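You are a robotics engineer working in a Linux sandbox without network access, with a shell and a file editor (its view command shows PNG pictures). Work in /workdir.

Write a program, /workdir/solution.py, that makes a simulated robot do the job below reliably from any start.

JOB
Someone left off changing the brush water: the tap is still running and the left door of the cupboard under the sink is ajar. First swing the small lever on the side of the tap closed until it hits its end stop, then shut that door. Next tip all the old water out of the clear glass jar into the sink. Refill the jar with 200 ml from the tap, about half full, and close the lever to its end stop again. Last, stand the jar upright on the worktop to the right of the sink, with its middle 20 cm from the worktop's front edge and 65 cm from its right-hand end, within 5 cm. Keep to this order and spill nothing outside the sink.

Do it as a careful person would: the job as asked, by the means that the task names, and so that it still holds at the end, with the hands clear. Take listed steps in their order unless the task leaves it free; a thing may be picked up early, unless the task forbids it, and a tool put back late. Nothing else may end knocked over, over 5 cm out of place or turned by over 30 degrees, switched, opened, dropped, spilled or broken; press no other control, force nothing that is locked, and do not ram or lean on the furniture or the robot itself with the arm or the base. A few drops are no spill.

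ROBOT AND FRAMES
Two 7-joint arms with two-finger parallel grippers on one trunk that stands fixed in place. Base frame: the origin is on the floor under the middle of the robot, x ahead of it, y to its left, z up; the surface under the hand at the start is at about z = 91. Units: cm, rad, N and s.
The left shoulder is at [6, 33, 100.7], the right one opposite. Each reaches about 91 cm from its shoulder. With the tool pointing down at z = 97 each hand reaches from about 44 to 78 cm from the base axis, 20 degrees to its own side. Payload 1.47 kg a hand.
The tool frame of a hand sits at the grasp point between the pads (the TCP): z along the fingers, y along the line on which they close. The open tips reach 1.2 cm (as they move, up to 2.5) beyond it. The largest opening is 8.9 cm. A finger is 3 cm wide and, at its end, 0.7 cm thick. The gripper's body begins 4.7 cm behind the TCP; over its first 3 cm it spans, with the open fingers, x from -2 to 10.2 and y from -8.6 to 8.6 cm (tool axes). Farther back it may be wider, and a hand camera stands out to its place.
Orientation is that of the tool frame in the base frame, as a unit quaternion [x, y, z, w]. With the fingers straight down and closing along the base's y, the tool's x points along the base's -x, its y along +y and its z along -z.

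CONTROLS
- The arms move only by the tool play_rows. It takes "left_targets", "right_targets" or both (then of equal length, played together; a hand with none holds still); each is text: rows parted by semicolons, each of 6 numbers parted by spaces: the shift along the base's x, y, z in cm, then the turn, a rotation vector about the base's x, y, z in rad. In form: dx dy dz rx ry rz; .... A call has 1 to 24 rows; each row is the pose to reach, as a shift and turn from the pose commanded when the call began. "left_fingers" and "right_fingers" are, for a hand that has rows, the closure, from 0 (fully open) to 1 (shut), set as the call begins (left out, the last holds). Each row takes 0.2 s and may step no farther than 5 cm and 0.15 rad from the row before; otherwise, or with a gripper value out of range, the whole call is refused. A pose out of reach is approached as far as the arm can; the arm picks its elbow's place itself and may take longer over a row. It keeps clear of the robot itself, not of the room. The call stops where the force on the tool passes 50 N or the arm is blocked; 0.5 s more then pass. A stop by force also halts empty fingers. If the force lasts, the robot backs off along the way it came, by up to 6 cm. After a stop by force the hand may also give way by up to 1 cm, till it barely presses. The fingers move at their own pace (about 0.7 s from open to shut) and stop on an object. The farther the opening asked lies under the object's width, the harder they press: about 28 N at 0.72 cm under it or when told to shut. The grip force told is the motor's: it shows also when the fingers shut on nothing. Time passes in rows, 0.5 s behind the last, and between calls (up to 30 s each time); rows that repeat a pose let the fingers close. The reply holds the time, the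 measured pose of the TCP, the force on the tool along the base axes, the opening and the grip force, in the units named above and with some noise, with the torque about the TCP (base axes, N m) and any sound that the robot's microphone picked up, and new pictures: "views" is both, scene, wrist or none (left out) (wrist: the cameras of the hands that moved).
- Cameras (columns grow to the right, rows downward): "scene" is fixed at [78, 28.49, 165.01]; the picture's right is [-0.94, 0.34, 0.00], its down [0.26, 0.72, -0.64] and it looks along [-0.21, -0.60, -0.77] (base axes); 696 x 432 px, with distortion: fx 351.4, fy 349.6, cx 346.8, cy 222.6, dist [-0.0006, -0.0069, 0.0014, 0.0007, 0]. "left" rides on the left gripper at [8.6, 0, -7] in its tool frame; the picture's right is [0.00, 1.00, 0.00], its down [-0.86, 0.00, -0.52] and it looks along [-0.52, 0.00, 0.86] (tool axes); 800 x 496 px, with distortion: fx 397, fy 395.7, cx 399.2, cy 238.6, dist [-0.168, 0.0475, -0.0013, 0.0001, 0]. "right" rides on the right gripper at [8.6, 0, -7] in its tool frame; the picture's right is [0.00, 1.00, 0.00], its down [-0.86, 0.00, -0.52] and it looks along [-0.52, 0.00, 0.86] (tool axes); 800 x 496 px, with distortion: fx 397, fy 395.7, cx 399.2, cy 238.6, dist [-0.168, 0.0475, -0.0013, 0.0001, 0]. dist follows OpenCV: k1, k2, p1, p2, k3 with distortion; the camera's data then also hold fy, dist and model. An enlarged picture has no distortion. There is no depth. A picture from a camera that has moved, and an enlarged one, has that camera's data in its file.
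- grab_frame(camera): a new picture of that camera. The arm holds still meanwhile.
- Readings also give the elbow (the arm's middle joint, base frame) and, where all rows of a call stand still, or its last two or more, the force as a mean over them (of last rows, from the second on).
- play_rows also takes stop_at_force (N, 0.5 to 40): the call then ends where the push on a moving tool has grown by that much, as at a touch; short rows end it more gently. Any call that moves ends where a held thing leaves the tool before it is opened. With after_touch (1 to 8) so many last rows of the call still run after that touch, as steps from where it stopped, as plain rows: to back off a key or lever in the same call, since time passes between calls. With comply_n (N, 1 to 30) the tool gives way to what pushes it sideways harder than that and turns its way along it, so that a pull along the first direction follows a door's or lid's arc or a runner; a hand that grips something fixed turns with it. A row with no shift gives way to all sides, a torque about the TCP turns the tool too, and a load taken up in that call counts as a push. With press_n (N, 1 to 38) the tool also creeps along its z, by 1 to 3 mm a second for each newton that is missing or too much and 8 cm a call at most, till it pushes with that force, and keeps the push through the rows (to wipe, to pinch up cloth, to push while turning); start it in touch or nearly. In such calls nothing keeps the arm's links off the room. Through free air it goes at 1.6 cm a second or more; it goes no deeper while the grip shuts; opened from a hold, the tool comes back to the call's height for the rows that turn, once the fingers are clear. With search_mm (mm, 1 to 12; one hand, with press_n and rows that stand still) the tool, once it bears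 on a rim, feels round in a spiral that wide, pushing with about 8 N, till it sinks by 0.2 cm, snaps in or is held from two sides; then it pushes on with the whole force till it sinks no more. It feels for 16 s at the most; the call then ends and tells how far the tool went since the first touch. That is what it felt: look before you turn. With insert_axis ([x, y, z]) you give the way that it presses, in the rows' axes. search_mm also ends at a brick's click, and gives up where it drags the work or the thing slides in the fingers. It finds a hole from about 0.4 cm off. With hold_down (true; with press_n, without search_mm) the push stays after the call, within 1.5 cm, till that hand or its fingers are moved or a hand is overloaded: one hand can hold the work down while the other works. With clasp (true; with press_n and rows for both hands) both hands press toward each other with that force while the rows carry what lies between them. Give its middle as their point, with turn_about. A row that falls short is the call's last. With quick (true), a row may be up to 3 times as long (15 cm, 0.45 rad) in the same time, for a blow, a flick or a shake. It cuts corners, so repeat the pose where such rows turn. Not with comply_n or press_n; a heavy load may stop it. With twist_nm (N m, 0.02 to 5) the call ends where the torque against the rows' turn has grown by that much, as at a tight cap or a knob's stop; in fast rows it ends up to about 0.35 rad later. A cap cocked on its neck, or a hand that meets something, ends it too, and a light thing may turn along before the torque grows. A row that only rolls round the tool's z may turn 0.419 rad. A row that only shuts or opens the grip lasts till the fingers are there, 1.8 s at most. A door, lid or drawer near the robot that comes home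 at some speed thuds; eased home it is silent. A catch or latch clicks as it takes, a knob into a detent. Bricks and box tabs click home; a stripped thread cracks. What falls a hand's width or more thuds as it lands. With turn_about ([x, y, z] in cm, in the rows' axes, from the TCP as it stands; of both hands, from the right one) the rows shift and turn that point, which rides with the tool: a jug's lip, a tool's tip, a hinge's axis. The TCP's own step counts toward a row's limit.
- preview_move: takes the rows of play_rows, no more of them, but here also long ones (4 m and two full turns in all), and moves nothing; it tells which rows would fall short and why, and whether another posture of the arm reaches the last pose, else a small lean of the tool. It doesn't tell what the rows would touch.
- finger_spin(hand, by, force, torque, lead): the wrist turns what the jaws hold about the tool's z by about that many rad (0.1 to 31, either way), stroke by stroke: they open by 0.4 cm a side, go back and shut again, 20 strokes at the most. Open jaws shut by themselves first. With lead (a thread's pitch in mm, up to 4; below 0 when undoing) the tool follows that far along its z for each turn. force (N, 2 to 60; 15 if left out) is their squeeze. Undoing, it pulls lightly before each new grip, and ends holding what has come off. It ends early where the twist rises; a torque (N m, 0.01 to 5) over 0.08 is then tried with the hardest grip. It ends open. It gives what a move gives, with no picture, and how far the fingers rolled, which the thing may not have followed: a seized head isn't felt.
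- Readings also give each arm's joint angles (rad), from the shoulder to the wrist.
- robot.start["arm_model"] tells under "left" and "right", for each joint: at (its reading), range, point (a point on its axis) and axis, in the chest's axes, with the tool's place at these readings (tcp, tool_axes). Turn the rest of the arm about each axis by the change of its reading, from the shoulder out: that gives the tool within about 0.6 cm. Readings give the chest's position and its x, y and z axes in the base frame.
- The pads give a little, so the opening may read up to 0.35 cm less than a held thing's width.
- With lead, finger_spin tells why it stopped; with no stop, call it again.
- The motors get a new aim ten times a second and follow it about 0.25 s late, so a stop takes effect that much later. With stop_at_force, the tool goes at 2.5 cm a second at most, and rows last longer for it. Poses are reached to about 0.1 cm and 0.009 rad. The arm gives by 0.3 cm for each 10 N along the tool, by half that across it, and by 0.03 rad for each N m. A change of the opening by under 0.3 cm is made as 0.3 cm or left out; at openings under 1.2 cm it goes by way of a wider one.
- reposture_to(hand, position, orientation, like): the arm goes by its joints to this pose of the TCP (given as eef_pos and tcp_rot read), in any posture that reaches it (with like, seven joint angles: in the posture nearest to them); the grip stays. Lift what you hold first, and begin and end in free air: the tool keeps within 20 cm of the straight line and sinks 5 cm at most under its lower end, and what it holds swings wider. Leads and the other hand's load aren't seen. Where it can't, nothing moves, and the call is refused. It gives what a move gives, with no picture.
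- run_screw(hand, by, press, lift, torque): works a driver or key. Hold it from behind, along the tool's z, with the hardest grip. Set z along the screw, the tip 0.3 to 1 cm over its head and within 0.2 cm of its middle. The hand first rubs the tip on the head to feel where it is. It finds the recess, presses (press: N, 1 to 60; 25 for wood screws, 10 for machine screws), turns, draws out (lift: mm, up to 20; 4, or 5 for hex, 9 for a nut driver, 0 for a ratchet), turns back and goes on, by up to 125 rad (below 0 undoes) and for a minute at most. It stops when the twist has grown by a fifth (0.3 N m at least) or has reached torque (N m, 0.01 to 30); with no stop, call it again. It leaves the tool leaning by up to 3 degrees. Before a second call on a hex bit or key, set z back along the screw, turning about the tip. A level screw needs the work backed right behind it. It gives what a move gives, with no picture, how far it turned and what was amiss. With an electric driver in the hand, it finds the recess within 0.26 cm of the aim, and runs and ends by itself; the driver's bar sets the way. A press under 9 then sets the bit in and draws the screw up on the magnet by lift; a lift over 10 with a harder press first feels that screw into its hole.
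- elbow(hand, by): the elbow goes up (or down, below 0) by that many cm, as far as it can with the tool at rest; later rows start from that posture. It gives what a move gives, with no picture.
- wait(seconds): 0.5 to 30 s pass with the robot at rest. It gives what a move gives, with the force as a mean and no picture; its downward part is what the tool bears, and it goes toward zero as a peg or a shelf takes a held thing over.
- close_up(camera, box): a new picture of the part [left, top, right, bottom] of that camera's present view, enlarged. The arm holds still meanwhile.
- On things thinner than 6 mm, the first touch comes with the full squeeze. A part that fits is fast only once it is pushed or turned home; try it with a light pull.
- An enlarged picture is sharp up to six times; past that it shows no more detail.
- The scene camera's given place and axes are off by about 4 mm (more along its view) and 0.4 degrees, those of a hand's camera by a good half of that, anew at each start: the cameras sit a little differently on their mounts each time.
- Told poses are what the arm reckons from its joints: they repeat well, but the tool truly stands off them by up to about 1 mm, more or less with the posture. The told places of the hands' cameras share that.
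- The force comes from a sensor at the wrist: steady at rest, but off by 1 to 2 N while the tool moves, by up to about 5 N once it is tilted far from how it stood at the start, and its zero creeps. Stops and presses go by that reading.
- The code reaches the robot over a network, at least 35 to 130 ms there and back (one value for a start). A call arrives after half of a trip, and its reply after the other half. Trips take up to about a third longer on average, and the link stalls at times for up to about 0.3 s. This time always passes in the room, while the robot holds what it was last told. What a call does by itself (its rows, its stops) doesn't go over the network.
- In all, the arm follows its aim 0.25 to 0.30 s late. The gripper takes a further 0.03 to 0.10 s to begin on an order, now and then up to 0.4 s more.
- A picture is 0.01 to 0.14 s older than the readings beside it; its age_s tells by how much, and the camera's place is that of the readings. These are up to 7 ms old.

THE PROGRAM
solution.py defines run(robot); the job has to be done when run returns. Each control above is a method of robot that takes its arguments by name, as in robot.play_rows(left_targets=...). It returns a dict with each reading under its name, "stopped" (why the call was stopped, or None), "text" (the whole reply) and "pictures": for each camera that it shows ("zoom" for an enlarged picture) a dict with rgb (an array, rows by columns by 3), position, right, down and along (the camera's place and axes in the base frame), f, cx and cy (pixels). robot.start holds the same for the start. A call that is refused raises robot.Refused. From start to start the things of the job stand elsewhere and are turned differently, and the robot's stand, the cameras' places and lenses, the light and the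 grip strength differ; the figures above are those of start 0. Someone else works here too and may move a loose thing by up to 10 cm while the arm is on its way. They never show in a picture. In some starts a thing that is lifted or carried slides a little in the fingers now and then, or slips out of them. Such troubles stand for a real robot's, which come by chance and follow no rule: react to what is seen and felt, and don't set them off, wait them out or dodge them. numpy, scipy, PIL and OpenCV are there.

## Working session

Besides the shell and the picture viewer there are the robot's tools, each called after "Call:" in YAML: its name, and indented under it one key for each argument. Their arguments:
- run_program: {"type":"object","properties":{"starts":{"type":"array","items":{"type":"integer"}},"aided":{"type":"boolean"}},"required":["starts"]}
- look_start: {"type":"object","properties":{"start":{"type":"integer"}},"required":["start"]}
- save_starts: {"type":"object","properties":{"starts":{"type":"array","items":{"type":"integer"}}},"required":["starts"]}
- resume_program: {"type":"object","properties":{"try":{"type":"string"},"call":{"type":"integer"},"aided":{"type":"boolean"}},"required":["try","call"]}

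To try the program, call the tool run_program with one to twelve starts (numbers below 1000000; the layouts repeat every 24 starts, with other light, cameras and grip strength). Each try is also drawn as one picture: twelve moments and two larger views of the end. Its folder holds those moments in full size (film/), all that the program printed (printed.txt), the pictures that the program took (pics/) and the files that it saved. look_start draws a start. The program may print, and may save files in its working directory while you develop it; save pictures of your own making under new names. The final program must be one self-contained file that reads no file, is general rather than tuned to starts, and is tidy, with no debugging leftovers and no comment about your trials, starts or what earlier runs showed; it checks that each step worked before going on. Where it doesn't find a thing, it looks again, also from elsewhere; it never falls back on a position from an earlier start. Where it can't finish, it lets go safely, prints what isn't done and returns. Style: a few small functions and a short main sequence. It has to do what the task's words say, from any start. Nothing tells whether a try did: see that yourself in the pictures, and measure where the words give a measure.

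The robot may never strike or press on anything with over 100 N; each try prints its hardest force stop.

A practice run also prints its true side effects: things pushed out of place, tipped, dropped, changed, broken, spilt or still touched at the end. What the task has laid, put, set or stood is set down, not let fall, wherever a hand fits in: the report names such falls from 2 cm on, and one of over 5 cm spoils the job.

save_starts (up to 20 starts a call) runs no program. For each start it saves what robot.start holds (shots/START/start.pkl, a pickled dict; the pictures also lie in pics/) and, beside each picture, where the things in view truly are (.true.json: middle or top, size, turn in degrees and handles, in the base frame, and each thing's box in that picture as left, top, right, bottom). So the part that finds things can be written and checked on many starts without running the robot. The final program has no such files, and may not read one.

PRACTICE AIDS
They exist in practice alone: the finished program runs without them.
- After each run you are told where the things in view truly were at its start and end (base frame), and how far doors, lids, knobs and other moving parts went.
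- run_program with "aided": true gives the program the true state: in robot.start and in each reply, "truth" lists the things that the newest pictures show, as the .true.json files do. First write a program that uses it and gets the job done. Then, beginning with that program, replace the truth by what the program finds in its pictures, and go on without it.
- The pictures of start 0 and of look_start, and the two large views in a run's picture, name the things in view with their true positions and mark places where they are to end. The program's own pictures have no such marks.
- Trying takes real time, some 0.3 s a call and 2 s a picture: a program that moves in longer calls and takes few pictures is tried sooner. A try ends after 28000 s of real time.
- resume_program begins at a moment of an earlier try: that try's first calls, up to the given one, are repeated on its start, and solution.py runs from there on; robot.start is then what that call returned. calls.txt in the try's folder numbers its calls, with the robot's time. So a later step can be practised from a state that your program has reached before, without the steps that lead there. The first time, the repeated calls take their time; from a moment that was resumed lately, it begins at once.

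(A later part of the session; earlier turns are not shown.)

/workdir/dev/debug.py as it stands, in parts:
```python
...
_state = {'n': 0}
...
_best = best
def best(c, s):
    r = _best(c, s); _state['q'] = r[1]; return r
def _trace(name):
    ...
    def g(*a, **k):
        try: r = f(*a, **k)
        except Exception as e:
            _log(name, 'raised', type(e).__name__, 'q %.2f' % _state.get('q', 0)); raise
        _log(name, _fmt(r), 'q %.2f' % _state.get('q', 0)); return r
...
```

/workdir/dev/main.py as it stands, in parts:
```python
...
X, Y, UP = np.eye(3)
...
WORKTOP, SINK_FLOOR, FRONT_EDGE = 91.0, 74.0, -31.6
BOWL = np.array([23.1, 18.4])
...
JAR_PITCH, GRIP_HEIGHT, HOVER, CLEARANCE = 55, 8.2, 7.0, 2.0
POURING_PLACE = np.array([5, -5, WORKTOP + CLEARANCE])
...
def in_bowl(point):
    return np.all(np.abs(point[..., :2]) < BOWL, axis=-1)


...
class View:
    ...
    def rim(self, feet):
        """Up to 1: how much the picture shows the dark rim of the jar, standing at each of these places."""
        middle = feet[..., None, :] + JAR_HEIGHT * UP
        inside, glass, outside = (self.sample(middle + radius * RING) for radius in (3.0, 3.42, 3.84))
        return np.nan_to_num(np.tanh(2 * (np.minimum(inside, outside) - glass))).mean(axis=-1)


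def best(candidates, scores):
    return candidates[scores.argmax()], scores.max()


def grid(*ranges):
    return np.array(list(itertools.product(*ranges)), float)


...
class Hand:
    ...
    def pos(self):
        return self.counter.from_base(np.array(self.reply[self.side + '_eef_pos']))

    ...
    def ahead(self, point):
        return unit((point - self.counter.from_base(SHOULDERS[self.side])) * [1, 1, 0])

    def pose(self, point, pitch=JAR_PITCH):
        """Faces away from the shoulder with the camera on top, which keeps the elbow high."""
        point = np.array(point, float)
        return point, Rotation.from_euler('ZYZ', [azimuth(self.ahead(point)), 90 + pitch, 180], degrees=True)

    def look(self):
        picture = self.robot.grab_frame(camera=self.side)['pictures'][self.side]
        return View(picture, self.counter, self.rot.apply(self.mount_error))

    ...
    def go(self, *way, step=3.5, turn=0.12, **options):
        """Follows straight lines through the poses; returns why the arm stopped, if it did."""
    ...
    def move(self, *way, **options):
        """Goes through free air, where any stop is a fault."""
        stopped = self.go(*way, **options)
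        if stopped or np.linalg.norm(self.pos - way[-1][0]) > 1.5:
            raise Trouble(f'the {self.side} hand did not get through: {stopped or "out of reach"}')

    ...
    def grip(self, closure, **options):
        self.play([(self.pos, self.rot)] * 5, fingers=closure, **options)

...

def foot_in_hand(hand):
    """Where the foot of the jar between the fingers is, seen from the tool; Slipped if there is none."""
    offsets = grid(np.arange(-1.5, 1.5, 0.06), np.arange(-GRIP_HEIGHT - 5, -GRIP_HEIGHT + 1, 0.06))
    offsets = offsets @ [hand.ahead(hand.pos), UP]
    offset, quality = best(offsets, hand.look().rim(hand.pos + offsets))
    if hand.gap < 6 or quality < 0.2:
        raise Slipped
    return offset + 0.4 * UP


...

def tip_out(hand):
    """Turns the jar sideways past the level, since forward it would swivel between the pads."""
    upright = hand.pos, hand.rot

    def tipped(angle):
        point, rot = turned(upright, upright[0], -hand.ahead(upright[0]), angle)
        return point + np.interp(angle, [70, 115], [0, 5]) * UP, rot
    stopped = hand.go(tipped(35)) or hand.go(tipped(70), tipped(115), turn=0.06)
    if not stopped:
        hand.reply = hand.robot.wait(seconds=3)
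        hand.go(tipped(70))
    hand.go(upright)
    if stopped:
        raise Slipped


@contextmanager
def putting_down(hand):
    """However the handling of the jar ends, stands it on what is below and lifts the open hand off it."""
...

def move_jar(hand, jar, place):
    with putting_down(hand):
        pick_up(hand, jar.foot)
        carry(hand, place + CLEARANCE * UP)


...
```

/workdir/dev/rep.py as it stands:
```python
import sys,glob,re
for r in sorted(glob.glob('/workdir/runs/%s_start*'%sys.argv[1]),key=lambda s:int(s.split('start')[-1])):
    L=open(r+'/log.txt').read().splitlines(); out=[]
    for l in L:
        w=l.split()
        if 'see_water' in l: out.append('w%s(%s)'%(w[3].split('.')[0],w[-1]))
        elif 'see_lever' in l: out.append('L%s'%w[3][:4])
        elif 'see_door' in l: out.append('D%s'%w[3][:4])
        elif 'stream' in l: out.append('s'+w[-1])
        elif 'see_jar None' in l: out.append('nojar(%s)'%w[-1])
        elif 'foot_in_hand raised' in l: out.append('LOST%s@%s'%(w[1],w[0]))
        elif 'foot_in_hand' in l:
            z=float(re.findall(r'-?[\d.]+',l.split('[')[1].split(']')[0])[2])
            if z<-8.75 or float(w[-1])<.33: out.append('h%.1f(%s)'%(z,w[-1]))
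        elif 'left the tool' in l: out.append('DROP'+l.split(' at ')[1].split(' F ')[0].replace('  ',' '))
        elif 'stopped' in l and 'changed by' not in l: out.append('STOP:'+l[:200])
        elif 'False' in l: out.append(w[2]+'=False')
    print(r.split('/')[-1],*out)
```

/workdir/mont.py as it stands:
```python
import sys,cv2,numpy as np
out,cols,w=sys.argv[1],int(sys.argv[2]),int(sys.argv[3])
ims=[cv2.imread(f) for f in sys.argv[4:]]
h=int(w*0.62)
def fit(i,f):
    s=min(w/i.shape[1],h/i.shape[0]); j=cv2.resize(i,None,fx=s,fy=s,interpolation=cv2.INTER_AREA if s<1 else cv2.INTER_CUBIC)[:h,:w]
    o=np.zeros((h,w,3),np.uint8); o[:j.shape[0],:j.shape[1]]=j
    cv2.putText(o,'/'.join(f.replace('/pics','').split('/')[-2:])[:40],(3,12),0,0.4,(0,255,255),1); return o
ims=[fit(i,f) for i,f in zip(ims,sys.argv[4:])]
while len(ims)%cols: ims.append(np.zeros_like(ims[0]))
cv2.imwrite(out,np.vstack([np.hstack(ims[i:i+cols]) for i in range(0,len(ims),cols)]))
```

Call:
run_program:
  starts: [39,40,41,42,43,44,45,46,47,49,51,61]

```text
start 39: the program ran to its end; ended at 188 s after 93 calls; force stops 0; side effects: none; picture: runs/019_start39/film.png
truly, at the start (base frame, cm): tap lever middle [85.1, -58.2, 97.7], turned to 40.0 degrees (shut 0.0, open 40.0); left sink cupboard door middle [65.3, 1.5, 44.3], turned to 20.0 degrees (shut 0.0, open 94.0); rinse jar middle [40.7, -63.7, 96.2], turned -110.0 degrees; sink bowl middle [73.7, -38.4, 75.2], turned -135.0 degrees; right worktop top [25.7, -85.5, 91.0], turned -135.0 degrees
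truly, at the end (base frame, cm): tap lever middle [86.0, -59.1, 98.2], turned to -0.0 degrees (shut 0.0, open 40.0); left sink cupboard door middle [69.8, -4.4, 44.3], turned to -0.0 degrees (shut 0.0, open 94.0); rinse jar middle [37.0, -58.0, 96.2], turned -108.0 degrees; sink bowl middle [73.7, -38.4, 75.2], turned -135.0 degrees; right worktop top [25.7, -85.5, 91.0], turned -135.0 degrees; mug middle [15.6, -72.1, 95.7], turned -135.0 degrees; kitchen roll middle [57.3, -81.3, 102.5], turned 135.0 degrees
truly, parts that move: tap lever turns from 0 (shut) to 40 (open) degrees: 40 at the start, -0 to 40 on the way, -0 at the end; left sink cupboard door turns from 0 (shut) to 94 (open) degrees: 20 at the start, -0 to 20 on the way, -0 at the end; tap spout turns from 0 (shut) to 60 (open) degrees: 0 at the start, 0 to 0 on the way, 0 at the end; right sink cupboard door turns from 0 (shut) to 94 (open) degrees: 0 at the start, 0 to 0 on the way, 0 at the end; kettle lid turns from 0 (shut) to 82 (open) degrees: -0 at the start, -0 to -0 on the way, -0 at the end; kettle switch turns from 0 (shut) to 14 (open) degrees: 0 at the start, 0 to 0 on the way, 0 at the end; top drawer slides from 0 (shut) to 475 (open) mm: 0 at the start, 0 to 0 on the way, 0 at the end
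The jar holds 200 ml and stands 0.0 cm from its place.

start 40: the program ran to its end; ended at 185 s after 93 calls; force stops 0; side effects: none; picture: runs/019_start40/film.png
truly, at the start (base frame, cm): tap lever middle [85.1, -58.2, 97.7], turned to 40.0 degrees (shut 0.0, open 40.0); left sink cupboard door middle [65.3, 1.5, 44.3], turned to 20.0 degrees (shut 0.0, open 94.0); rinse jar middle [27.6, -51.8, 96.2], turned -52.0 degrees; sink bowl middle [73.7, -38.4, 75.2], turned -135.0 degrees; right worktop top [25.7, -85.5, 91.0], turned -135.0 degrees; mug middle [15.6, -72.1, 95.7], turned -135.0 degrees
truly, at the end (base frame, cm): tap lever middle [86.0, -59.1, 98.2], turned to 0.0 degrees (shut 0.0, open 40.0); left sink cupboard door middle [69.8, -4.4, 44.3], turned to -0.0 degrees (shut 0.0, open 94.0); rinse jar middle [36.8, -58.5, 96.2], turned -48.0 degrees; sink bowl middle [73.7, -38.4, 75.2], turned -135.0 degrees; right worktop top [25.7, -85.5, 91.0], turned -135.0 degrees; kitchen roll middle [57.3, -81.3, 102.5], turned 135.0 degrees; mug middle [15.6, -72.1, 95.7], turned -135.0 degrees
truly, parts that move: tap lever turns from 0 (shut) to 40 (open) degrees: 40 at the start, -0 to 40 on the way, 0 at the end; left sink cupboard door turns from 0 (shut) to 94 (open) degrees: 20 at the start, -0 to 20 on the way, -0 at the end; tap spout turns from 0 (shut) to 60 (open) degrees: 0 at the start, 0 to 0 on the way, 0 at the end; right sink cupboard door turns from 0 (shut) to 94 (open) degrees: 0 at the start, 0 to 0 on the way, 0 at the end; kettle lid turns from 0 (shut) to 82 (open) degrees: -0 at the start, -0 to -0 on the way, -0 at the end; kettle switch turns from 0 (shut) to 14 (open) degrees: 0 at the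 start, 0 to 0 on the way, 0 at the end; top drawer slides from 0 (shut) to 475 (open) mm: 0 at the start, 0 to 0 on the way, 0 at the end
The jar holds 198 ml and stands 0.3 cm from its place.

start 41: the program ran to its end; ended at 179 s after 93 calls; force stops 0; side effects: none; picture: runs/019_start41/film.png
truly, at the start (base frame, cm): tap lever middle [85.1, -58.2, 97.7], turned to 40.0 degrees (shut 0.0, open 40.0); left sink cupboard door middle [65.3, 1.5, 44.3], turned to 20.0 degrees (shut 0.0, open 94.0); rinse jar middle [41.2, -65.9, 96.2], turned 6.0 degrees; sink bowl middle [73.7, -38.4, 75.2], turned -135.0 degrees; right worktop top [25.7, -85.5, 91.0], turned -135.0 degrees
truly, at the end (base frame, cm): tap lever middle [86.0, -59.1, 98.2], turned to -0.0 degrees (shut 0.0, open 40.0); left sink cupboard door middle [69.8, -4.4, 44.3], turned to -0.0 degrees (shut 0.0, open 94.0); rinse jar middle [37.1, -58.3, 96.2], turned 11.0 degrees; sink bowl middle [73.7, -38.4, 75.2], turned -135.0 degrees; right worktop top [25.7, -85.5, 91.0], turned -135.0 degrees; kitchen roll middle [57.3, -81.3, 102.5], turned 135.0 degrees; mug middle [15.6, -72.1, 95.7], turned -135.0 degrees
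truly, parts that move: tap lever turns from 0 (shut) to 40 (open) degrees: 40 at the start, -0 to 40 on the way, -0 at the end; left sink cupboard door turns from 0 (shut) to 94 (open) degrees: 20 at the start, -0 to 20 on the way, -0 at the end; tap spout turns from 0 (shut) to 60 (open) degrees: 0 at the start, 0 to 0 on the way, 0 at the end; right sink cupboard door turns from 0 (shut) to 94 (open) degrees: 0 at the start, 0 to 0 on the way, 0 at the end; kettle lid turns from 0 (shut) to 82 (open) degrees: -0 at the start, -0 to -0 on the way, -0 at the end; kettle switch turns from 0 (shut) to 14 (open) degrees: 0 at the start, 0 to 0 on the way, 0 at the end; top drawer slides from 0 (shut) to 475 (open) mm: 0 at the start, 0 to 0 on the way, 0 at the end
The jar holds 199 ml and stands 0.2 cm from its place.

start 42: the program ran to its end; ended at 181 s after 93 calls; force stops 0; side effects: none; picture: runs/019_start42/film.png
truly, at the start (base frame, cm): tap lever middle [85.1, -58.2, 97.7], turned to 40.0 degrees (shut 0.0, open 40.0); left sink cupboard door middle [65.3, 1.5, 44.3], turned to 20.0 degrees (shut 0.0, open 94.0); rinse jar middle [53.0, -63.3, 96.2], turned 131.0 degrees; sink bowl middle [73.7, -38.4, 75.2], turned -135.0 degrees; right worktop top [25.7, -85.5, 91.0], turned -135.0 degrees; mug middle [15.6, -72.1, 95.7], turned -135.0 degrees
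truly, at the end (base frame, cm): tap lever middle [86.0, -59.1, 98.2], turned to -0.0 degrees (shut 0.0, open 40.0); left sink cupboard door middle [69.8, -4.4, 44.3], turned to -0.0 degrees (shut 0.0, open 94.0); rinse jar middle [37.2, -58.0, 96.2], turned 125.0 degrees; sink bowl middle [73.7, -38.4, 75.2], turned -135.0 degrees; right worktop top [25.7, -85.5, 91.0], turned -135.0 degrees; kitchen roll middle [57.3, -81.3, 102.5], turned 135.0 degrees; mug middle [15.6, -72.1, 95.7], turned -135.0 degrees
truly, parts that move: tap lever turns from 0 (shut) to 40 (open) degrees: 40 at the start, -0 to 40 on the way, -0 at the end; left sink cupboard door turns from 0 (shut) to 94 (open) degrees: 20 at the start, -0 to 20 on the way, -0 at the end; tap spout turns from 0 (shut) to 60 (open) degrees: 0 at the start, 0 to 0 on the way, 0 at the end; right sink cupboard door turns from 0 (shut) to 94 (open) degrees: 0 at the start, 0 to 0 on the way, 0 at the end; kettle lid turns from 0 (shut) to 82 (open) degrees: -0 at the start, -0 to -0 on the way, -0 at the end; kettle switch turns from 0 (shut) to 14 (open) degrees: 0 at the start, 0 to 0 on the way, 0 at the end; top drawer slides from 0 (shut) to 475 (open) mm: 0 at the start, 0 to 0 on the way, 0 at the end
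The jar holds 187 ml and stands 0.1 cm from its place.

start 43: the program ran to its end; ended at 177 s after 93 calls; force stops 0; side effects: none; picture: runs/019_start43/film.png
truly, at the start (base frame, cm): tap lever middle [85.1, -58.2, 97.7], turned to 40.0 degrees (shut 0.0, open 40.0); left sink cupboard door middle [65.3, 1.5, 44.3], turned to 20.0 degrees (shut 0.0, open 94.0); rinse jar middle [43.3, -54.5, 96.2], turned 96.0 degrees; sink bowl middle [73.7, -38.4, 75.2], turned -135.0 degrees; right worktop top [25.7, -85.5, 91.0], turned -135.0 degrees; mug middle [15.6, -72.1, 95.7], turned -135.0 degrees
truly, at the end (base frame, cm): tap lever middle [86.0, -59.1, 98.2], turned to 0.0 degrees (shut 0.0, open 40.0); left sink cupboard door middle [69.8, -4.4, 44.3], turned to -0.0 degrees (shut 0.0, open 94.0); rinse jar middle [36.9, -58.5, 96.2], turned 89.0 degrees; sink bowl middle [73.7, -38.4, 75.2], turned -135.0 degrees; right worktop top [25.7, -85.5, 91.0], turned -135.0 degrees; mug middle [15.6, -72.1, 95.7], turned -135.0 degrees; kitchen roll middle [57.3, -81.3, 102.5], turned 135.0 degrees
truly, parts that move: tap lever turns from 0 (shut) to 40 (open) degrees: 40 at the start, 0 to 40 on the way, 0 at the end; left sink cupboard door turns from 0 (shut) to 94 (open) degrees: 20 at the start, -0 to 20 on the way, -0 at the end; tap spout turns from 0 (shut) to 60 (open) degrees: 0 at the start, 0 to 0 on the way, -0 at the end; right sink cupboard door turns from 0 (shut) to 94 (open) degrees: 0 at the start, 0 to 0 on the way, 0 at the end; kettle lid turns from 0 (shut) to 82 (open) degrees: -0 at the start, -0 to -0 on the way, -0 at the end; kettle switch turns from 0 (shut) to 14 (open) degrees: 0 at the start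, 0 to 0 on the way, 0 at the end; top drawer slides from 0 (shut) to 475 (open) mm: 0 at the start, 0 to 0 on the way, 0 at the end
The jar holds 195 ml and stands 0.1 cm from its place.

start 44: the program ran to its end; ended at 185 s after 93 calls; force stops 0; side effects: none; picture: runs/019_start44/film.png
truly, at the start (base frame, cm): tap lever middle [85.1, -58.2, 97.7], turned to 40.0 degrees (shut 0.0, open 40.0); left sink cupboard door middle [65.3, 1.5, 44.3], turned to 20.0 degrees (shut 0.0, open 94.0); rinse jar middle [40.2, -59.0, 96.2], turned -103.0 degrees; sink bowl middle [73.7, -38.4, 75.2], turned -135.0 degrees; right worktop top [25.7, -85.5, 91.0], turned -135.0 degrees
truly, at the end (base frame, cm): tap lever middle [86.0, -59.1, 98.2], turned to -0.0 degrees (shut 0.0, open 40.0); left sink cupboard door middle [69.8, -4.4, 44.3], turned to -0.0 degrees (shut 0.0, open 94.0); rinse jar middle [36.8, -58.3, 96.2], turned -104.0 degrees; sink bowl middle [73.7, -38.4, 75.2], turned -135.0 degrees; right worktop top [25.7, -85.5, 91.0], turned -135.0 degrees; mug middle [15.6, -72.1, 95.7], turned -135.0 degrees; kitchen roll middle [57.3, -81.3, 102.5], turned 135.0 degrees
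truly, parts that move: tap lever turns from 0 (shut) to 40 (open) degrees: 40 at the start, -0 to 40 on the way, -0 at the end; left sink cupboard door turns from 0 (shut) to 94 (open) degrees: 20 at the start, -0 to 20 on the way, -0 at the end; tap spout turns from 0 (shut) to 60 (open) degrees: 0 at the start, 0 to 0 on the way, -0 at the end; right sink cupboard door turns from 0 (shut) to 94 (open) degrees: 0 at the start, 0 to 0 on the way, 0 at the end; kettle lid turns from 0 (shut) to 82 (open) degrees: -0 at the start, -0 to -0 on the way, -0 at the end; kettle switch turns from 0 (shut) to 14 (open) degrees: 0 at the start, 0 to 0 on the way, 0 at the end; top drawer slides from 0 (shut) to 475 (open) mm: 0 at the start, 0 to 0 on the way, 0 at the end
The jar holds 198 ml and stands 0.1 cm from its place.

start 45: the program ran to its end; ended at 180 s after 93 calls; force stops 0; side effects: none; picture: runs/019_start45/film.png
truly, at the start (base frame, cm): tap lever middle [85.1, -58.2, 97.7], turned to 40.0 degrees (shut 0.0, open 40.0); left sink cupboard door middle [65.3, 1.5, 44.3], turned to 20.0 degrees (shut 0.0, open 94.0); rinse jar middle [32.4, -49.8, 96.2], turned 88.0 degrees; sink bowl middle [73.7, -38.4, 75.2], turned -135.0 degrees; kitchen roll middle [57.3, -81.3, 102.5], turned 135.0 degrees; mug middle [15.6, -72.1, 95.7], turned -135.0 degrees; tap spout middle [84.7, -49.4, 118.2], turned to 0.0 degrees (shut 0.0, open 60.0)
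truly, at the end (base frame, cm): tap lever middle [86.0, -59.1, 98.2], turned to -0.0 degrees (shut 0.0, open 40.0); left sink cupboard door middle [69.8, -4.4, 44.3], turned to -0.0 degrees (shut 0.0, open 94.0); rinse jar middle [37.1, -58.3, 96.2], turned 86.0 degrees; sink bowl middle [73.7, -38.4, 75.2], turned -135.0 degrees; right worktop top [25.7, -85.5, 91.0], turned -135.0 degrees; mug middle [15.6, -72.1, 95.7], turned -135.0 degrees; kitchen roll middle [57.3, -81.3, 102.5], turned 135.0 degrees
truly, parts that move: tap lever turns from 0 (shut) to 40 (open) degrees: 40 at the start, -0 to 40 on the way, -0 at the end; left sink cupboard door turns from 0 (shut) to 94 (open) degrees: 20 at the start, -0 to 20 on the way, -0 at the end; tap spout turns from 0 (shut) to 60 (open) degrees: 0 at the start, 0 to 0 on the way, 0 at the end; right sink cupboard door turns from 0 (shut) to 94 (open) degrees: 0 at the start, 0 to 0 on the way, 0 at the end; kettle switch turns from 0 (shut) to 14 (open) degrees: 0 at the start, 0 to 0 on the way, 0 at the end; kettle lid turns from 0 (shut) to 82 (open) degrees: -0 at the start, -0 to -0 on the way, -0 at the end; top drawer slides from 0 (shut) to 475 (open) mm: 0 at the start, 0 to 0 on the way, 0 at the end
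The jar holds 190 ml and stands 0.1 cm from its place.

start 46: the program ran to its end; ended at 178 s after 91 calls; force stops 0; side effects: none; picture: runs/019_start46/film.png
truly, at the start (base frame, cm): tap lever middle [85.1, -58.2, 97.7], turned to 40.0 degrees (shut 0.0, open 40.0); left sink cupboard door middle [65.3, 1.5, 44.3], turned to 20.0 degrees (shut 0.0, open 94.0); rinse jar middle [38.7, -63.0, 96.2], turned 63.0 degrees; sink bowl middle [73.7, -38.4, 75.2], turned -135.0 degrees; right worktop top [25.7, -85.5, 91.0], turned -135.0 degrees
truly, at the end (base frame, cm): tap lever middle [86.0, -59.1, 98.2], turned to -0.0 degrees (shut 0.0, open 40.0); left sink cupboard door middle [69.8, -4.4, 44.3], turned to -0.0 degrees (shut 0.0, open 94.0); rinse jar middle [36.9, -58.1, 96.2], turned 64.0 degrees; sink bowl middle [73.7, -38.4, 75.2], turned -135.0 degrees; right worktop top [25.7, -85.5, 91.0], turned -135.0 degrees; mug middle [15.6, -72.1, 95.7], turned -135.0 degrees; kitchen roll middle [57.3, -81.3, 102.5], turned 135.0 degrees
truly, parts that move: tap lever turns from 0 (shut) to 40 (open) degrees: 40 at the start, -0 to 40 on the way, -0 at the end; left sink cupboard door turns from 0 (shut) to 94 (open) degrees: 20 at the start, -0 to 20 on the way, -0 at the end; tap spout turns from 0 (shut) to 60 (open) degrees: 0 at the start, 0 to 0 on the way, 0 at the end; right sink cupboard door turns from 0 (shut) to 94 (open) degrees: 0 at the start, 0 to 0 on the way, 0 at the end; kettle lid turns from 0 (shut) to 82 (open) degrees: -0 at the start, -0 to -0 on the way, -0 at the end; kettle switch turns from 0 (shut) to 14 (open) degrees: 0 at the start, 0 to 0 on the way, 0 at the end; top drawer slides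 from 0 (shut) to 475 (open) mm: 0 at the start, 0 to 0 on the way, 0 at the end
The jar holds 199 ml and stands 0.3 cm from its place.

start 47: the program ran to its end; ended at 185 s after 93 calls; force stops 0; side effects: none; picture: runs/019_start47/film.png
truly, at the start (base frame, cm): tap lever middle [85.1, -58.2, 97.7], turned to 40.0 degrees (shut 0.0, open 40.0); left sink cupboard door middle [65.3, 1.5, 44.3], turned to 20.0 degrees (shut 0.0, open 94.0); rinse jar middle [50.3, -64.6, 96.2], turned 5.0 degrees; sink bowl middle [73.7, -38.4, 75.2], turned -135.0 degrees; right worktop top [25.7, -85.5, 91.0], turned -135.0 degrees; kitchen roll middle [57.3, -81.3, 102.5], turned 135.0 degrees; mug middle [15.6, -72.1, 95.7], turned -135.0 degrees
truly, at the end (base frame, cm): tap lever middle [86.0, -59.1, 98.2], turned to -0.0 degrees (shut 0.0, open 40.0); left sink cupboard door middle [69.8, -4.4, 44.3], turned to -0.0 degrees (shut 0.0, open 94.0); rinse jar middle [37.0, -58.6, 96.2], turned 8.0 degrees; sink bowl middle [73.7, -38.4, 75.2], turned -135.0 degrees; right worktop top [25.7, -85.5, 91.0], turned -135.0 degrees; kitchen roll middle [57.3, -81.3, 102.5], turned 135.0 degrees; mug middle [15.6, -72.1, 95.7], turned -135.0 degrees
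truly, parts that move: tap lever turns from 0 (shut) to 40 (open) degrees: 40 at the start, -0 to 40 on the way, -0 at the end; left sink cupboard door turns from 0 (shut) to 94 (open) degrees: 20 at the start, -0 to 20 on the way, -0 at the end; tap spout turns from 0 (shut) to 60 (open) degrees: 0 at the start, 0 to 0 on the way, -0 at the end; right sink cupboard door turns from 0 (shut) to 94 (open) degrees: 0 at the start, 0 to 0 on the way, 0 at the end; kettle lid turns from 0 (shut) to 82 (open) degrees: -0 at the start, -0 to -0 on the way, -0 at the end; kettle switch turns from 0 (shut) to 14 (open) degrees: 0 at the start, 0 to 0 on the way, 0 at the end; top drawer slides from 0 (shut) to 475 (open) mm: 0 at the start, 0 to 0 on the way, 0 at the end
The jar holds 195 ml and stands 0.1 cm from its place.

start 49: the program ran to its end; ended at 117 s after 60 calls; force stops 0; side effects: rinse jar tipped; rinse jar was dropped, not set down; picture: runs/019_start49/film.png
truly, at the start (base frame, cm): tap lever middle [92.2, -51.1, 97.7], turned to 40.0 degrees (shut 0.0, open 40.0); left sink cupboard door middle [72.4, 8.5, 44.3], turned to 20.0 degrees (shut 0.0, open 94.0); rinse jar middle [34.6, -54.0, 96.2], turned -53.0 degrees; sink bowl middle [80.8, -31.3, 75.2], turned -135.0 degrees; right worktop top [32.8, -78.4, 91.0], turned -135.0 degrees; mug middle [22.6, -65.1, 95.7], turned -135.0 degrees
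truly, at the end (base frame, cm): tap lever middle [93.1, -52.0, 98.2], turned to -0.0 degrees (shut 0.0, open 40.0); left sink cupboard door middle [76.9, 2.7, 44.3], turned to -0.0 degrees (shut 0.0, open 94.0); rinse jar middle [64.2, -35.1, 77.8], turned -42.0 degrees; sink bowl middle [80.8, -31.3, 75.2], turned -135.0 degrees; right worktop top [32.8, -78.4, 91.0], turned -135.0 degrees; tap spout middle [91.8, -42.3, 118.2], turned to -0.0 degrees (shut 0.0, open 60.0)
truly, parts that move: tap lever turns from 0 (shut) to 40 (open) degrees: 40 at the start, 0 to 40 on the way, -0 at the end; left sink cupboard door turns from 0 (shut) to 94 (open) degrees: 20 at the start, -0 to 20 on the way, -0 at the end; tap spout turns from 0 (shut) to 60 (open) degrees: 0 at the start, 0 to 0 on the way, -0 at the end; right sink cupboard door turns from 0 (shut) to 94 (open) degrees: 0 at the start, 0 to 0 on the way, 0 at the end; kettle lid turns from 0 (shut) to 82 (open) degrees: -0 at the start, -0 to -0 on the way, -0 at the end; kettle switch turns from 0 (shut) to 14 (open) degrees: 0 at the start, 0 to 0 on the way, 0 at the end; top drawer slides from 0 (shut) to 475 (open) mm: 0 at the start, 0 to 0 on the way, 0 at the end; second drawer slides from 0 (shut) to 475 (open) mm: 0 at the start, 0 to 0 on the way, 0 at the end
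The jar is not where the fingers should have it; looking for it again.
Stopped: the jar was not found standing. Not done: empty the jar, refill the jar, stand the jar on the worktop.

start 51: the program ran to its end; ended at 185 s after 93 calls; force stops 0; side effects: none; picture: runs/019_start51/film.png
truly, at the start (base frame, cm): tap lever middle [85.1, -58.2, 97.7], turned to 40.0 degrees (shut 0.0, open 40.0); left sink cupboard door middle [65.3, 1.5, 44.3], turned to 20.0 degrees (shut 0.0, open 94.0); rinse jar middle [34.2, -45.5, 96.2], turned -2.0 degrees; sink bowl middle [73.7, -38.4, 75.2], turned -135.0 degrees; right worktop top [25.7, -85.5, 91.0], turned -135.0 degrees; mug middle [15.6, -72.1, 95.7], turned -135.0 degrees
truly, at the end (base frame, cm): tap lever middle [86.0, -59.1, 98.2], turned to -0.0 degrees (shut 0.0, open 40.0); left sink cupboard door middle [69.8, -4.4, 44.3], turned to -0.0 degrees (shut 0.0, open 94.0); rinse jar middle [36.8, -58.3, 96.2], turned -17.0 degrees; sink bowl middle [73.7, -38.4, 75.2], turned -135.0 degrees; right worktop top [25.7, -85.5, 91.0], turned -135.0 degrees; mug middle [15.6, -72.1, 95.7], turned -135.0 degrees; kitchen roll middle [57.3, -81.3, 102.5], turned 135.0 degrees
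truly, parts that move: tap lever turns from 0 (shut) to 40 (open) degrees: 40 at the start, 0 to 40 on the way, -0 at the end; left sink cupboard door turns from 0 (shut) to 94 (open) degrees: 20 at the start, -0 to 20 on the way, -0 at the end; tap spout turns from 0 (shut) to 60 (open) degrees: 0 at the start, 0 to 0 on the way, -0 at the end; right sink cupboard door turns from 0 (shut) to 94 (open) degrees: 0 at the start, 0 to 0 on the way, 0 at the end; kettle lid turns from 0 (shut) to 82 (open) degrees: -0 at the start, -0 to -0 on the way, -0 at the end; kettle switch turns from 0 (shut) to 14 (open) degrees: 0 at the start, 0 to 0 on the way, 0 at the end; top drawer slides from 0 (shut) to 475 (open) mm: 0 at the start, 0 to 0 on the way, 0 at the end
The jar holds 195 ml and stands 0.2 cm from its place.

start 61: the program ran to its end; ended at 183 s after 93 calls; force stops 0; side effects: none; picture: runs/019_start61/film.png
truly, at the start (base frame, cm): tap lever middle [85.1, -58.2, 97.7], turned to 40.0 degrees (shut 0.0, open 40.0); left sink cupboard door middle [65.3, 1.5, 44.3], turned to 20.0 degrees (shut 0.0, open 94.0); rinse jar middle [43.3, -54.2, 96.2], turned -53.0 degrees; sink bowl middle [73.7, -38.4, 75.2], turned -135.0 degrees; right worktop top [25.7, -85.5, 91.0], turned -135.0 degrees
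truly, at the end (base frame, cm): tap lever middle [86.0, -59.1, 98.2], turned to -0.0 degrees (shut 0.0, open 40.0); left sink cupboard door middle [69.8, -4.4, 44.3], turned to -0.0 degrees (shut 0.0, open 94.0); rinse jar middle [37.3, -58.0, 96.2], turned -64.0 degrees; sink bowl middle [73.7, -38.4, 75.2], turned -135.0 degrees; right worktop top [25.7, -85.5, 91.0], turned -135.0 degrees; kitchen roll middle [57.3, -81.3, 102.5], turned 135.0 degrees; mug middle [15.6, -72.1, 95.7], turned -135.0 degrees
truly, parts that move: tap lever turns from 0 (shut) to 40 (open) degrees: 40 at the start, -0 to 40 on the way, -0 at the end; left sink cupboard door turns from 0 (shut) to 94 (open) degrees: 20 at the start, -0 to 20 on the way, -0 at the end; tap spout turns from 0 (shut) to 60 (open) degrees: 0 at the start, 0 to 0 on the way, 0 at the end; right sink cupboard door turns from 0 (shut) to 94 (open) degrees: 0 at the start, 0 to 0 on the way, 0 at the end; kettle lid turns from 0 (shut) to 82 (open) degrees: -0 at the start, -0 to -0 on the way, -0 at the end; kettle switch turns from 0 (shut) to 14 (open) degrees: 0 at the start, 0 to 0 on the way, 0 at the end; top drawer slides from 0 (shut) to 475 (open) mm: 0 at the start, 0 to 0 on the way, 0 at the end
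The jar holds 197 ml and stands 0.2 cm from its place.
```

```bash
cd /workdir; python3 dev/rep.py 019; cat runs/019_start49/log.txt | tail -22; sed -n 28,62p runs/019_start49/calls.txt | cut -c1-220
```

```text
019_start39 L40.0 s0.03 D20.0 D0.50 nojar(0.17) w203(0.39) w0(0.08) w0(0.09) s0.03 w202(0.34) w202(0.34) w200(0.42)
019_start40 L39.0 s0.03 D20.5 D0.50 nojar(0.04) w206(0.45) h-8.8(0.47) h-8.8(0.40) w0(0.13) w0(0.12) s0.03 w196(0.37) w196(0.37) w197(0.38)
019_start41 L40.0 s0.03 D20.0 D0.00 nojar(0.29) w200(0.42) h-8.8(0.36) h-8.8(0.35) h-8.3(0.32) w0(0.17) w0(0.14) s0.03 w195(0.43) w195(0.43) w199(0.44)
019_start42 L40.0 s0.03 D20.5 D0.50 nojar(0.06) w200(0.48) w0(0.22) w0(0.19) s0.03 w188(0.51) w188(0.45) w187(0.44)
019_start43 L41.0 s0.04 D20.0 D0.00 nojar(0.06) w197(0.40) h-8.8(0.44) w0(0.09) w0(0.09) s0.04 w202(0.35) w202(0.35) w195(0.42)
019_start44 L40.0 s0.03 D20.0 D-0.5 nojar(0.06) w200(0.38) w0(0.12) w0(0.13) s0.03 w196(0.34) w195(0.34) w198(0.36)
019_start45 L40.0 s0.03 D20.0 D0.00 nojar(0.07) w200(0.47) h-8.8(0.40) w0(0.13) w0(0.13) s0.03 w190(0.40) w190(0.40) w190(0.40)
019_start46 L40.0 s0.03 D19.5 D-0.5 w204(0.40) h-9.0(0.41) h-9.2(0.40) h-9.4(0.39) h-9.4(0.43) h-9.0(0.41) w0(0.09) w0(0.12) s0.04 w193(0.40) w192(0.40) w199(0.38)
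019_start47 L41.0 s0.03 D19.5 D0.00 nojar(0.08) w197(0.41) w0(0.09) w0(0.09) s0.04 w196(0.35) w197(0.35) w195(0.42)
019_start49 L40.0 s0.04 D20.0 D0.00 w200(0.43) h-10.2(0.69) DROP[ 19.61 -8.8 103.21] LOST#13@81 nojar(0.20) nojar(0.12) nojar(0.18) nojar(0.18) nojar(0.17) nojar(0.07) nojar(0.05)
019_start51 L41.0 s0.02 D19.5 D-0.5 nojar(0.08) w201(0.48) w0(0.19) w0(0.14) s0.02 w189(0.45) w189(0.43) w195(0.43)
019_start61 L40.0 s0.03 D20.5 D0.00 nojar(0.07) w203(0.48) w0(0.17) w0(0.17) s0.03 w204(0.40) w202(0.40) w196(0.43)
31 #4 leave_lever True q 0.36
37 #5 see_door 20.00 q 0.87
46 #5 play 18 {'stop_at_force': 6} at [-13.8  -30.74  69.13] F [-0.8  1.2  2.1] gap 0.0 stopped in row 17 (left hand): the force on the tool changed by as muc
50 #6 see_door 0.00 q 0.91
55 #7 see_worktop_end 105.50 q 0.99
55 #8 see_jar [ 49.01 -16.37  91.  ] q 0.53
58 #9 see_jar [ 48.63 -16.37  91.  ] q 0.99
58 #9 see_water 200.80 q 0.43
62 #10 foot_in_hand [-0.    0.   -8.24] q 0.57
65 #11 foot_in_hand [ 0.01 -0.06 -8.36] q 0.59
68 #11 play 23 {'stop_at_force': 4} at [ 45.59 -15.62 101.31] F [ 0.8 -1.3  0.8] gap 7.65 stopped in row 2 (right hand): the force on the tool changed by as muc
68 #12 foot_in_hand [  0.01  -0.06 -10.22] q 0.69
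81 #12 play 21 {'stop_at_force': 4} at [ 19.61  -8.8  103.21] F [ 1.3 -0.1  0.3] gap 0.12 stopped in row 14 (right hand): the held thing left the tool; the comm
81 #13 foot_in_hand raised Slipped q 0.02
82 #13 play 1 {} at [ 19.64  -8.83 103.22] F [ 1.6 -0.3  0.5] gap 0.0 
84 #14 see_jar None q 0.20
88 #15 see_jar None q 0.12
90 #16 see_jar None q 0.18
94 #17 see_jar None q 0.18
97 #18 see_jar None q 0.17
100 #19 see_jar None q 0.07
105 #20 see_jar None q 0.05
28 55.0 s grab_frame
29 57.8 s play_rows
30 57.9 s grab_frame
31 61.6 s play_rows
32 61.8 s grab_frame
33 63.7 s play_rows
34 64.9 s play_rows
35 65.0 s grab_frame
36 65.9 s play_rows
37 68.2 s play_rows
38 68.2 s grab_frame
39 69.4 s play_rows
40 81.0 s play_rows
41 81.1 s grab_frame
42 82.0 s play_rows
43 84.2 s play_rows
44 84.3 s grab_frame
45 88.0 s play_rows
46 88.1 s grab_frame
47 90.0 s play_rows
48 90.1 s grab_frame
49 93.8 s play_rows
50 94.0 s grab_frame
51 96.8 s play_rows
52 96.9 s grab_frame
53 100.4 s play_rows
54 100.5 s grab_frame
55 104.6 s play_rows
56 104.7 s grab_frame
57 107.6 s play_rows
58 111.5 s play_rows
59 113.5 s play_rows
60 117.3 s play_rows
```

View /workdir/runs/019_start49/film.png

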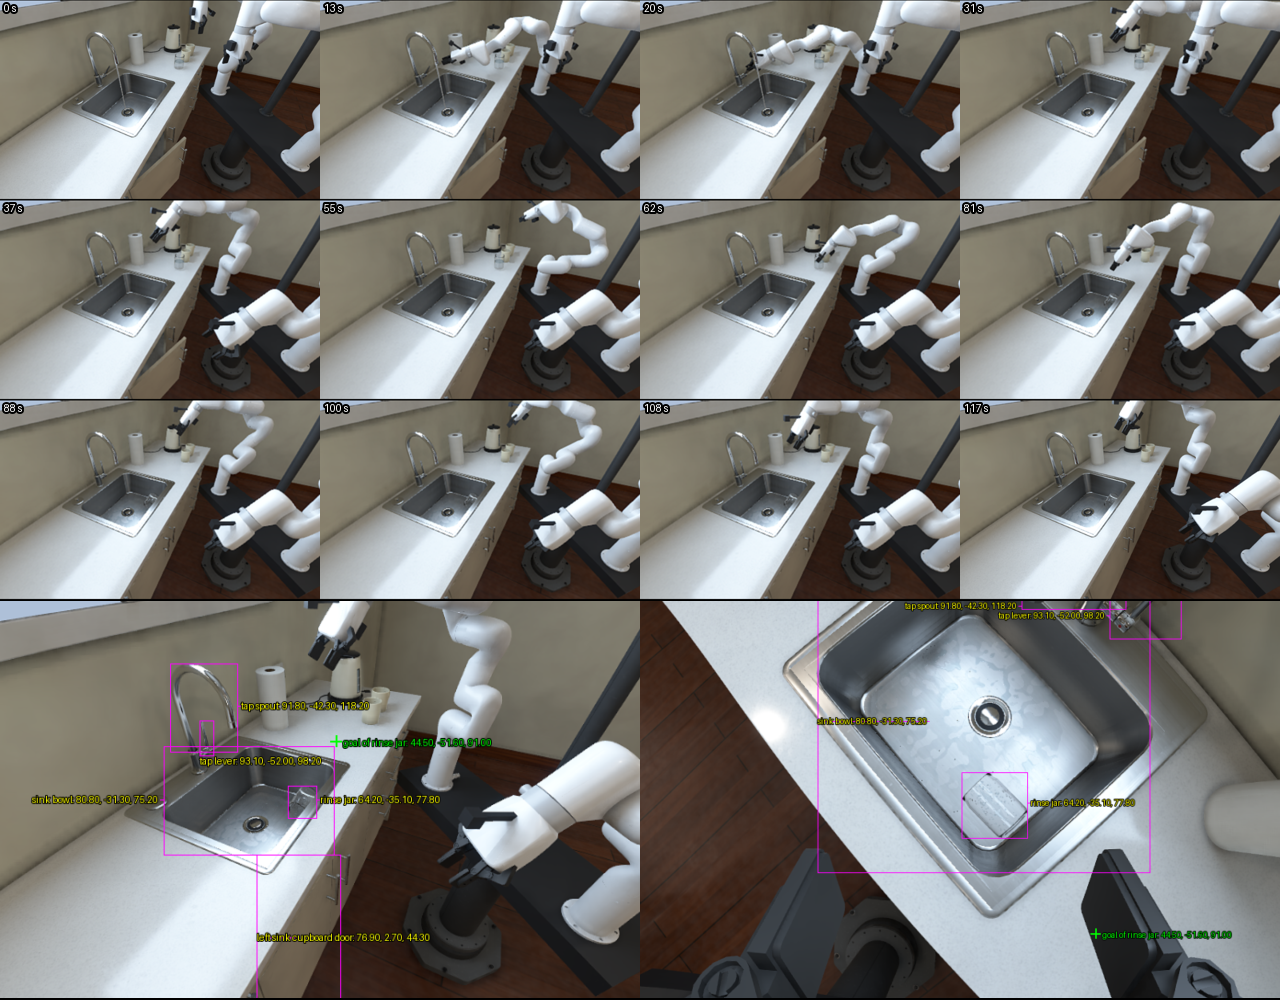

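```bash
cd /workdir && for r in runs/01[789]_start*; do grep -H "stop_at_force': 4" $r/log.txt | grep -v "at \[ *-\?0\.[0-9]* *[345]\.[0-9]* *8[123]" | grep -v "at \[ *\(39\|40\)\.[0-9]* *-1[12]\.[0-9]* *\(9[89]\|100\)" | cut -c1-150; done; echo; grep -h foot_in_hand runs/017_start3/log.txt runs/019_start46/log.txt; python3 mont.py dev/m.png 3 520 runs/019_start49/v12.jpg runs/019_start49/v14.jpg runs/019_start49/v17.jpg
```

```text
runs/019_start49/log.txt:68 #11 play 23 {'stop_at_force': 4} at [ 45.59 -15.62 101.31] F [ 0.8 -1.3  0.8] gap 7.65 stopped in row 2 (right hand): the 
runs/019_start49/log.txt:81 #12 play 21 {'stop_at_force': 4} at [ 19.61  -8.8  103.21] F [ 1.3 -0.1  0.3] gap 0.12 stopped in row 14 (right hand): the

64 #11 foot_in_hand [ 0.06 -0.17 -8.18] q 0.64
66 #12 foot_in_hand [ 0.08 -0.22 -8.18] q 0.51
67 #13 foot_in_hand [ 0.09 -0.22 -8.12] q 0.51
67 #14 foot_in_hand [ 0.09 -0.22 -8.12] q 0.50
81 #15 foot_in_hand [ 0.15 -0.19 -8.48] q 0.49
98 #16 foot_in_hand [-0.08  0.09 -8.96] q 0.39
101 #17 foot_in_hand [-0.11  0.14 -9.02] q 0.38
101 #18 foot_in_hand [-0.11  0.14 -9.08] q 0.36
103 #19 foot_in_hand [-0.11  0.14 -9.32] q 0.41
143 #26 foot_in_hand [ 0.11 -0.14 -8.42] q 0.49
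145 #27 foot_in_hand [ 0.04 -0.05 -8.36] q 0.39
147 #28 foot_in_hand [ 0.04 -0.05 -8.36] q 0.39
147 #29 foot_in_hand [ 0.04 -0.05 -8.36] q 0.39
150 #30 foot_in_hand [ 0.04 -0.05 -8.18] q 0.38
150 #31 foot_in_hand [ 0.04 -0.05 -8.24] q 0.38
153 #32 foot_in_hand [ 0.08 -0.09 -8.24] q 0.42
153 #33 foot_in_hand [ 0.08 -0.09 -8.24] q 0.42
168 #34 foot_in_hand [ 0.01 -0.06 -8.36] q 0.38
61 #10 foot_in_hand [ 0.01 -0.24 -8.36] q 0.69
64 #11 foot_in_hand [ 0.01 -0.24 -8.42] q 0.54
80 #12 foot_in_hand [ 0.19 -0.23 -8.96] q 0.41
97 #13 foot_in_hand [ 0.12 -0.14 -9.2 ] q 0.40
98 #14 foot_in_hand [ 0.19 -0.23 -9.44] q 0.39
101 #15 foot_in_hand [ 0.23 -0.27 -9.38] q 0.43
103 #16 foot_in_hand [ 0.26 -0.33 -8.96] q 0.41
146 #23 foot_in_hand [-0.   0.  -8.3] q 0.60
149 #24 foot_in_hand [-0.15  0.19 -8.36] q 0.52
151 #25 foot_in_hand [-0.08  0.09 -8.48] q 0.55
153 #26 foot_in_hand [-0.04  0.05 -8.66] q 0.53
169 #27 foot_in_hand [-0.01  0.06 -8.54] q 0.56
```

View /workdir/dev/m.png

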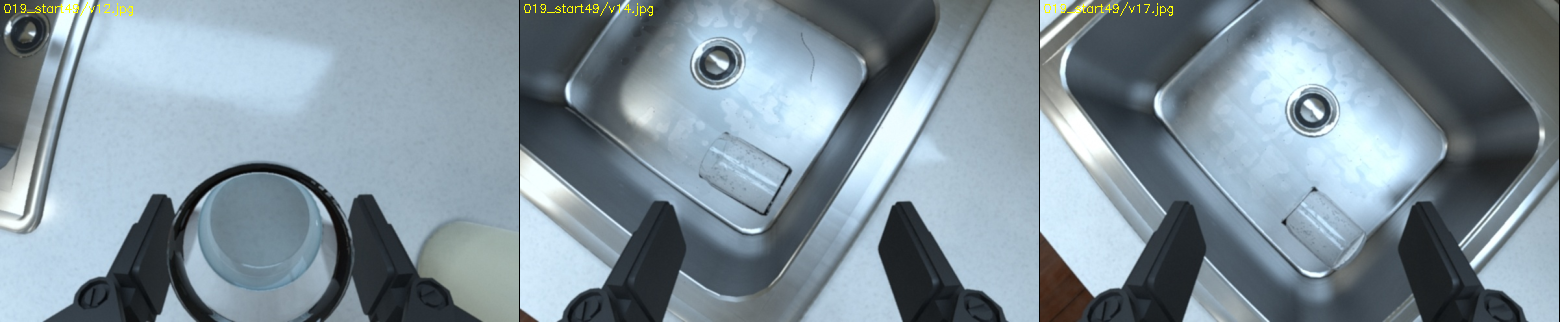

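```bash
cd /workdir && python3 - <<'E'
s=open('dev/main.py').read()
old=s[s.index('def foot_in_hand(hand):'):s.index('def tip_out')]
new='''def check_seat(hand, slack=1.2):
    """How high up the fingers are on the jar; Slipped unless it sits between them as it should."""
    offsets = grid(np.arange(-1.5, 1.5, 0.06), np.arange(-4, 1, 0.06)) @ [hand.ahead(hand.pos), UP]
    offset, quality = best(offsets, hand.look().rim(hand.pos + offsets - (GRIP_HEIGHT + 0.4) * UP))
    if hand.gap < 6 or quality < 0.2 or np.linalg.norm(offset) > slack:
        raise Slipped
    return GRIP_HEIGHT - offset[2]


def pick_up(hand, foot):
    if hand.go(hand.pose(foot + GRIP_HEIGHT * UP), step=1, stop_at_force=4):
        raise Slipped
    check_seat(hand, slack=0.8)
    hand.grip(1)
    hand.go((hand.pos + CLEARANCE * UP, hand.rot), step=1)


def carry(hand, place):
    """Brings the foot of the jar to the place: low over the worktop, up or down only in the middle of the sink."""
    shaft = [POURING_PLACE, POURING_PLACE * [1, 1, 0] + (SINK_FLOOR + 3) * UP]
    starts_low, ends_low = hand.pos[2] < WORKTOP, place[2] < WORKTOP
    height = check_seat(hand)
    for corner in ([] if starts_low == ends_low else shaft if ends_low else shaft[::-1]) + [place]:
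        start = hand.pos - height * UP
        guard = {'stop_at_force': 4} if min(start[2], corner[2]) > WORKTOP else {}
        for foot in np.linspace(start, corner, int(np.linalg.norm(corner - start) / 12) + 2)[1:]:
            if hand.go(hand.pose(foot + height * UP), step=2, **guard):
                raise Slipped
            height = check_seat(hand)


'''
s=s.replace(old,new)
old=s[s.index('@contextmanager\ndef putting_down'):s.index('def move_jar')]
new='''def nearest_stand(point):
    """The nearest place that is flat enough for the jar and roomy enough for the hand."""
    if in_bowl(point):
        return np.array([*np.clip(point[:2], -6, 6), SINK_FLOOR])
    return np.array([max(point[0], BOWL[0] + 8.5), point[1], WORKTOP])


@contextmanager
def putting_down(hand):
    """However the handling of the jar ends, stands it down and lifts the open hand off it."""
    try:
        yield
    except Slipped:
        print('The jar is not where the fingers should have it; looking for it again.')
    finally:
        grip_point = nearest_stand(hand.pos) + GRIP_HEIGHT * UP
        if 6 < hand.gap < 8.3:
            hand.go(([*grip_point[:2], hand.pos[2]], hand.rot), step=1)
            hand.go((grip_point - 1.5 * UP, hand.rot), step=0.4, stop_at_force=4)
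            hand.grip(0)
        hand.move(([*hand.pos[:2], max(hand.pos[2], grip_point[2] + HOVER)], hand.rot))
        hand.grip(0)


'''
s=s.replace(old,new)
open('dev/main.py','w').write(s)
d=open('dev/debug.py').read().replace('foot_in_hand','check_seat')
d=d.replace("r = _best(c, s); _state['q'] = r[1]; return r","r = _best(c, s); _state['q'] = r[1]; _state['b'] = r[0]; return r").replace("'q %.2f' % _state.get('q', 0)); raise","_state.get('b'), 'q %.2f' % _state.get('q', 0)); raise")
open('dev/debug.py','w').write(d)
r=open('dev/rep.py').read()
r=r.replace("elif 'foot_in_hand raised' in l: out.append('LOST%s@%s'%(w[1],w[0]))","elif 'check_seat raised' in l: out.append('SEAT%s@%s%s'%(w[1],w[0],l.split('Slipped')[1].replace('  ',' ')))")
r=r.replace("""elif 'foot_in_hand' in l:
            z=float(re.findall(r'-?[\\d.]+',l.split('[')[1].split(']')[0])[2])
            if z<-8.75 or""","""elif 'check_seat' in l:
            z=float(w[3])
            if z>8.85 or""")
r=r.replace("elif 'stopped' in l and 'changed by' not in l","elif re.search(r\"force': 4} at\",l) and 'stopped' in l and not re.search(r'at \\[ *-?0\\.\\d* +[345]\\.\\d* +8[123]|at \\[ *(39|40)\\.\\d* *-1[12]\\.\\d* +(9[89]|100)',l): out.append('TOUCH'+re.sub(' +',' ',l.split(' at ')[1].split(' F ')[0]))\n        elif 'stopped' in l and 'changed by' not in l")
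open('dev/rep.py','w').write(r)
E
cat dev/main.py dev/debug.py > solution.py && python3 -c "import ast;ast.parse(open('solution.py').read())"; cat dev/rep.py
```

```text
import sys,glob,re
for r in sorted(glob.glob('/workdir/runs/%s_start*'%sys.argv[1]),key=lambda s:int(s.split('start')[-1])):
    L=open(r+'/log.txt').read().splitlines(); out=[]
    for l in L:
        w=l.split()
        if 'see_water' in l: out.append('w%s(%s)'%(w[3].split('.')[0],w[-1]))
        elif 'see_lever' in l: out.append('L%s'%w[3][:4])
        elif 'see_door' in l: out.append('D%s'%w[3][:4])
        elif 'stream' in l: out.append('s'+w[-1])
        elif 'see_jar None' in l: out.append('nojar(%s)'%w[-1])
        elif 'check_seat raised' in l: out.append('SEAT%s@%s%s'%(w[1],w[0],l.split('Slipped')[1].replace('  ',' ')))
        elif 'check_seat' in l:
            z=float(w[3])
            if z>8.85 or float(w[-1])<.33: out.append('h%.1f(%s)'%(z,w[-1]))
        elif 'left the tool' in l: out.append('DROP'+l.split(' at ')[1].split(' F ')[0].replace('  ',' '))
        elif re.search(r"force': 4} at",l) and 'stopped' in l and not re.search(r'at \[ *-?0\.\d* +[345]\.\d* +8[123]|at \[ *(39|40)\.\d* *-1[12]\.\d* +(9[89]|100)',l): out.append('TOUCH'+re.sub(' +',' ',l.split(' at ')[1].split(' F ')[0]))
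        elif 'stopped' in l and 'changed by' not in l: out.append('STOP:'+l[:200])
        elif 'False' in l: out.append(w[2]+'=False')
    print(r.split('/')[-1],*out)
```

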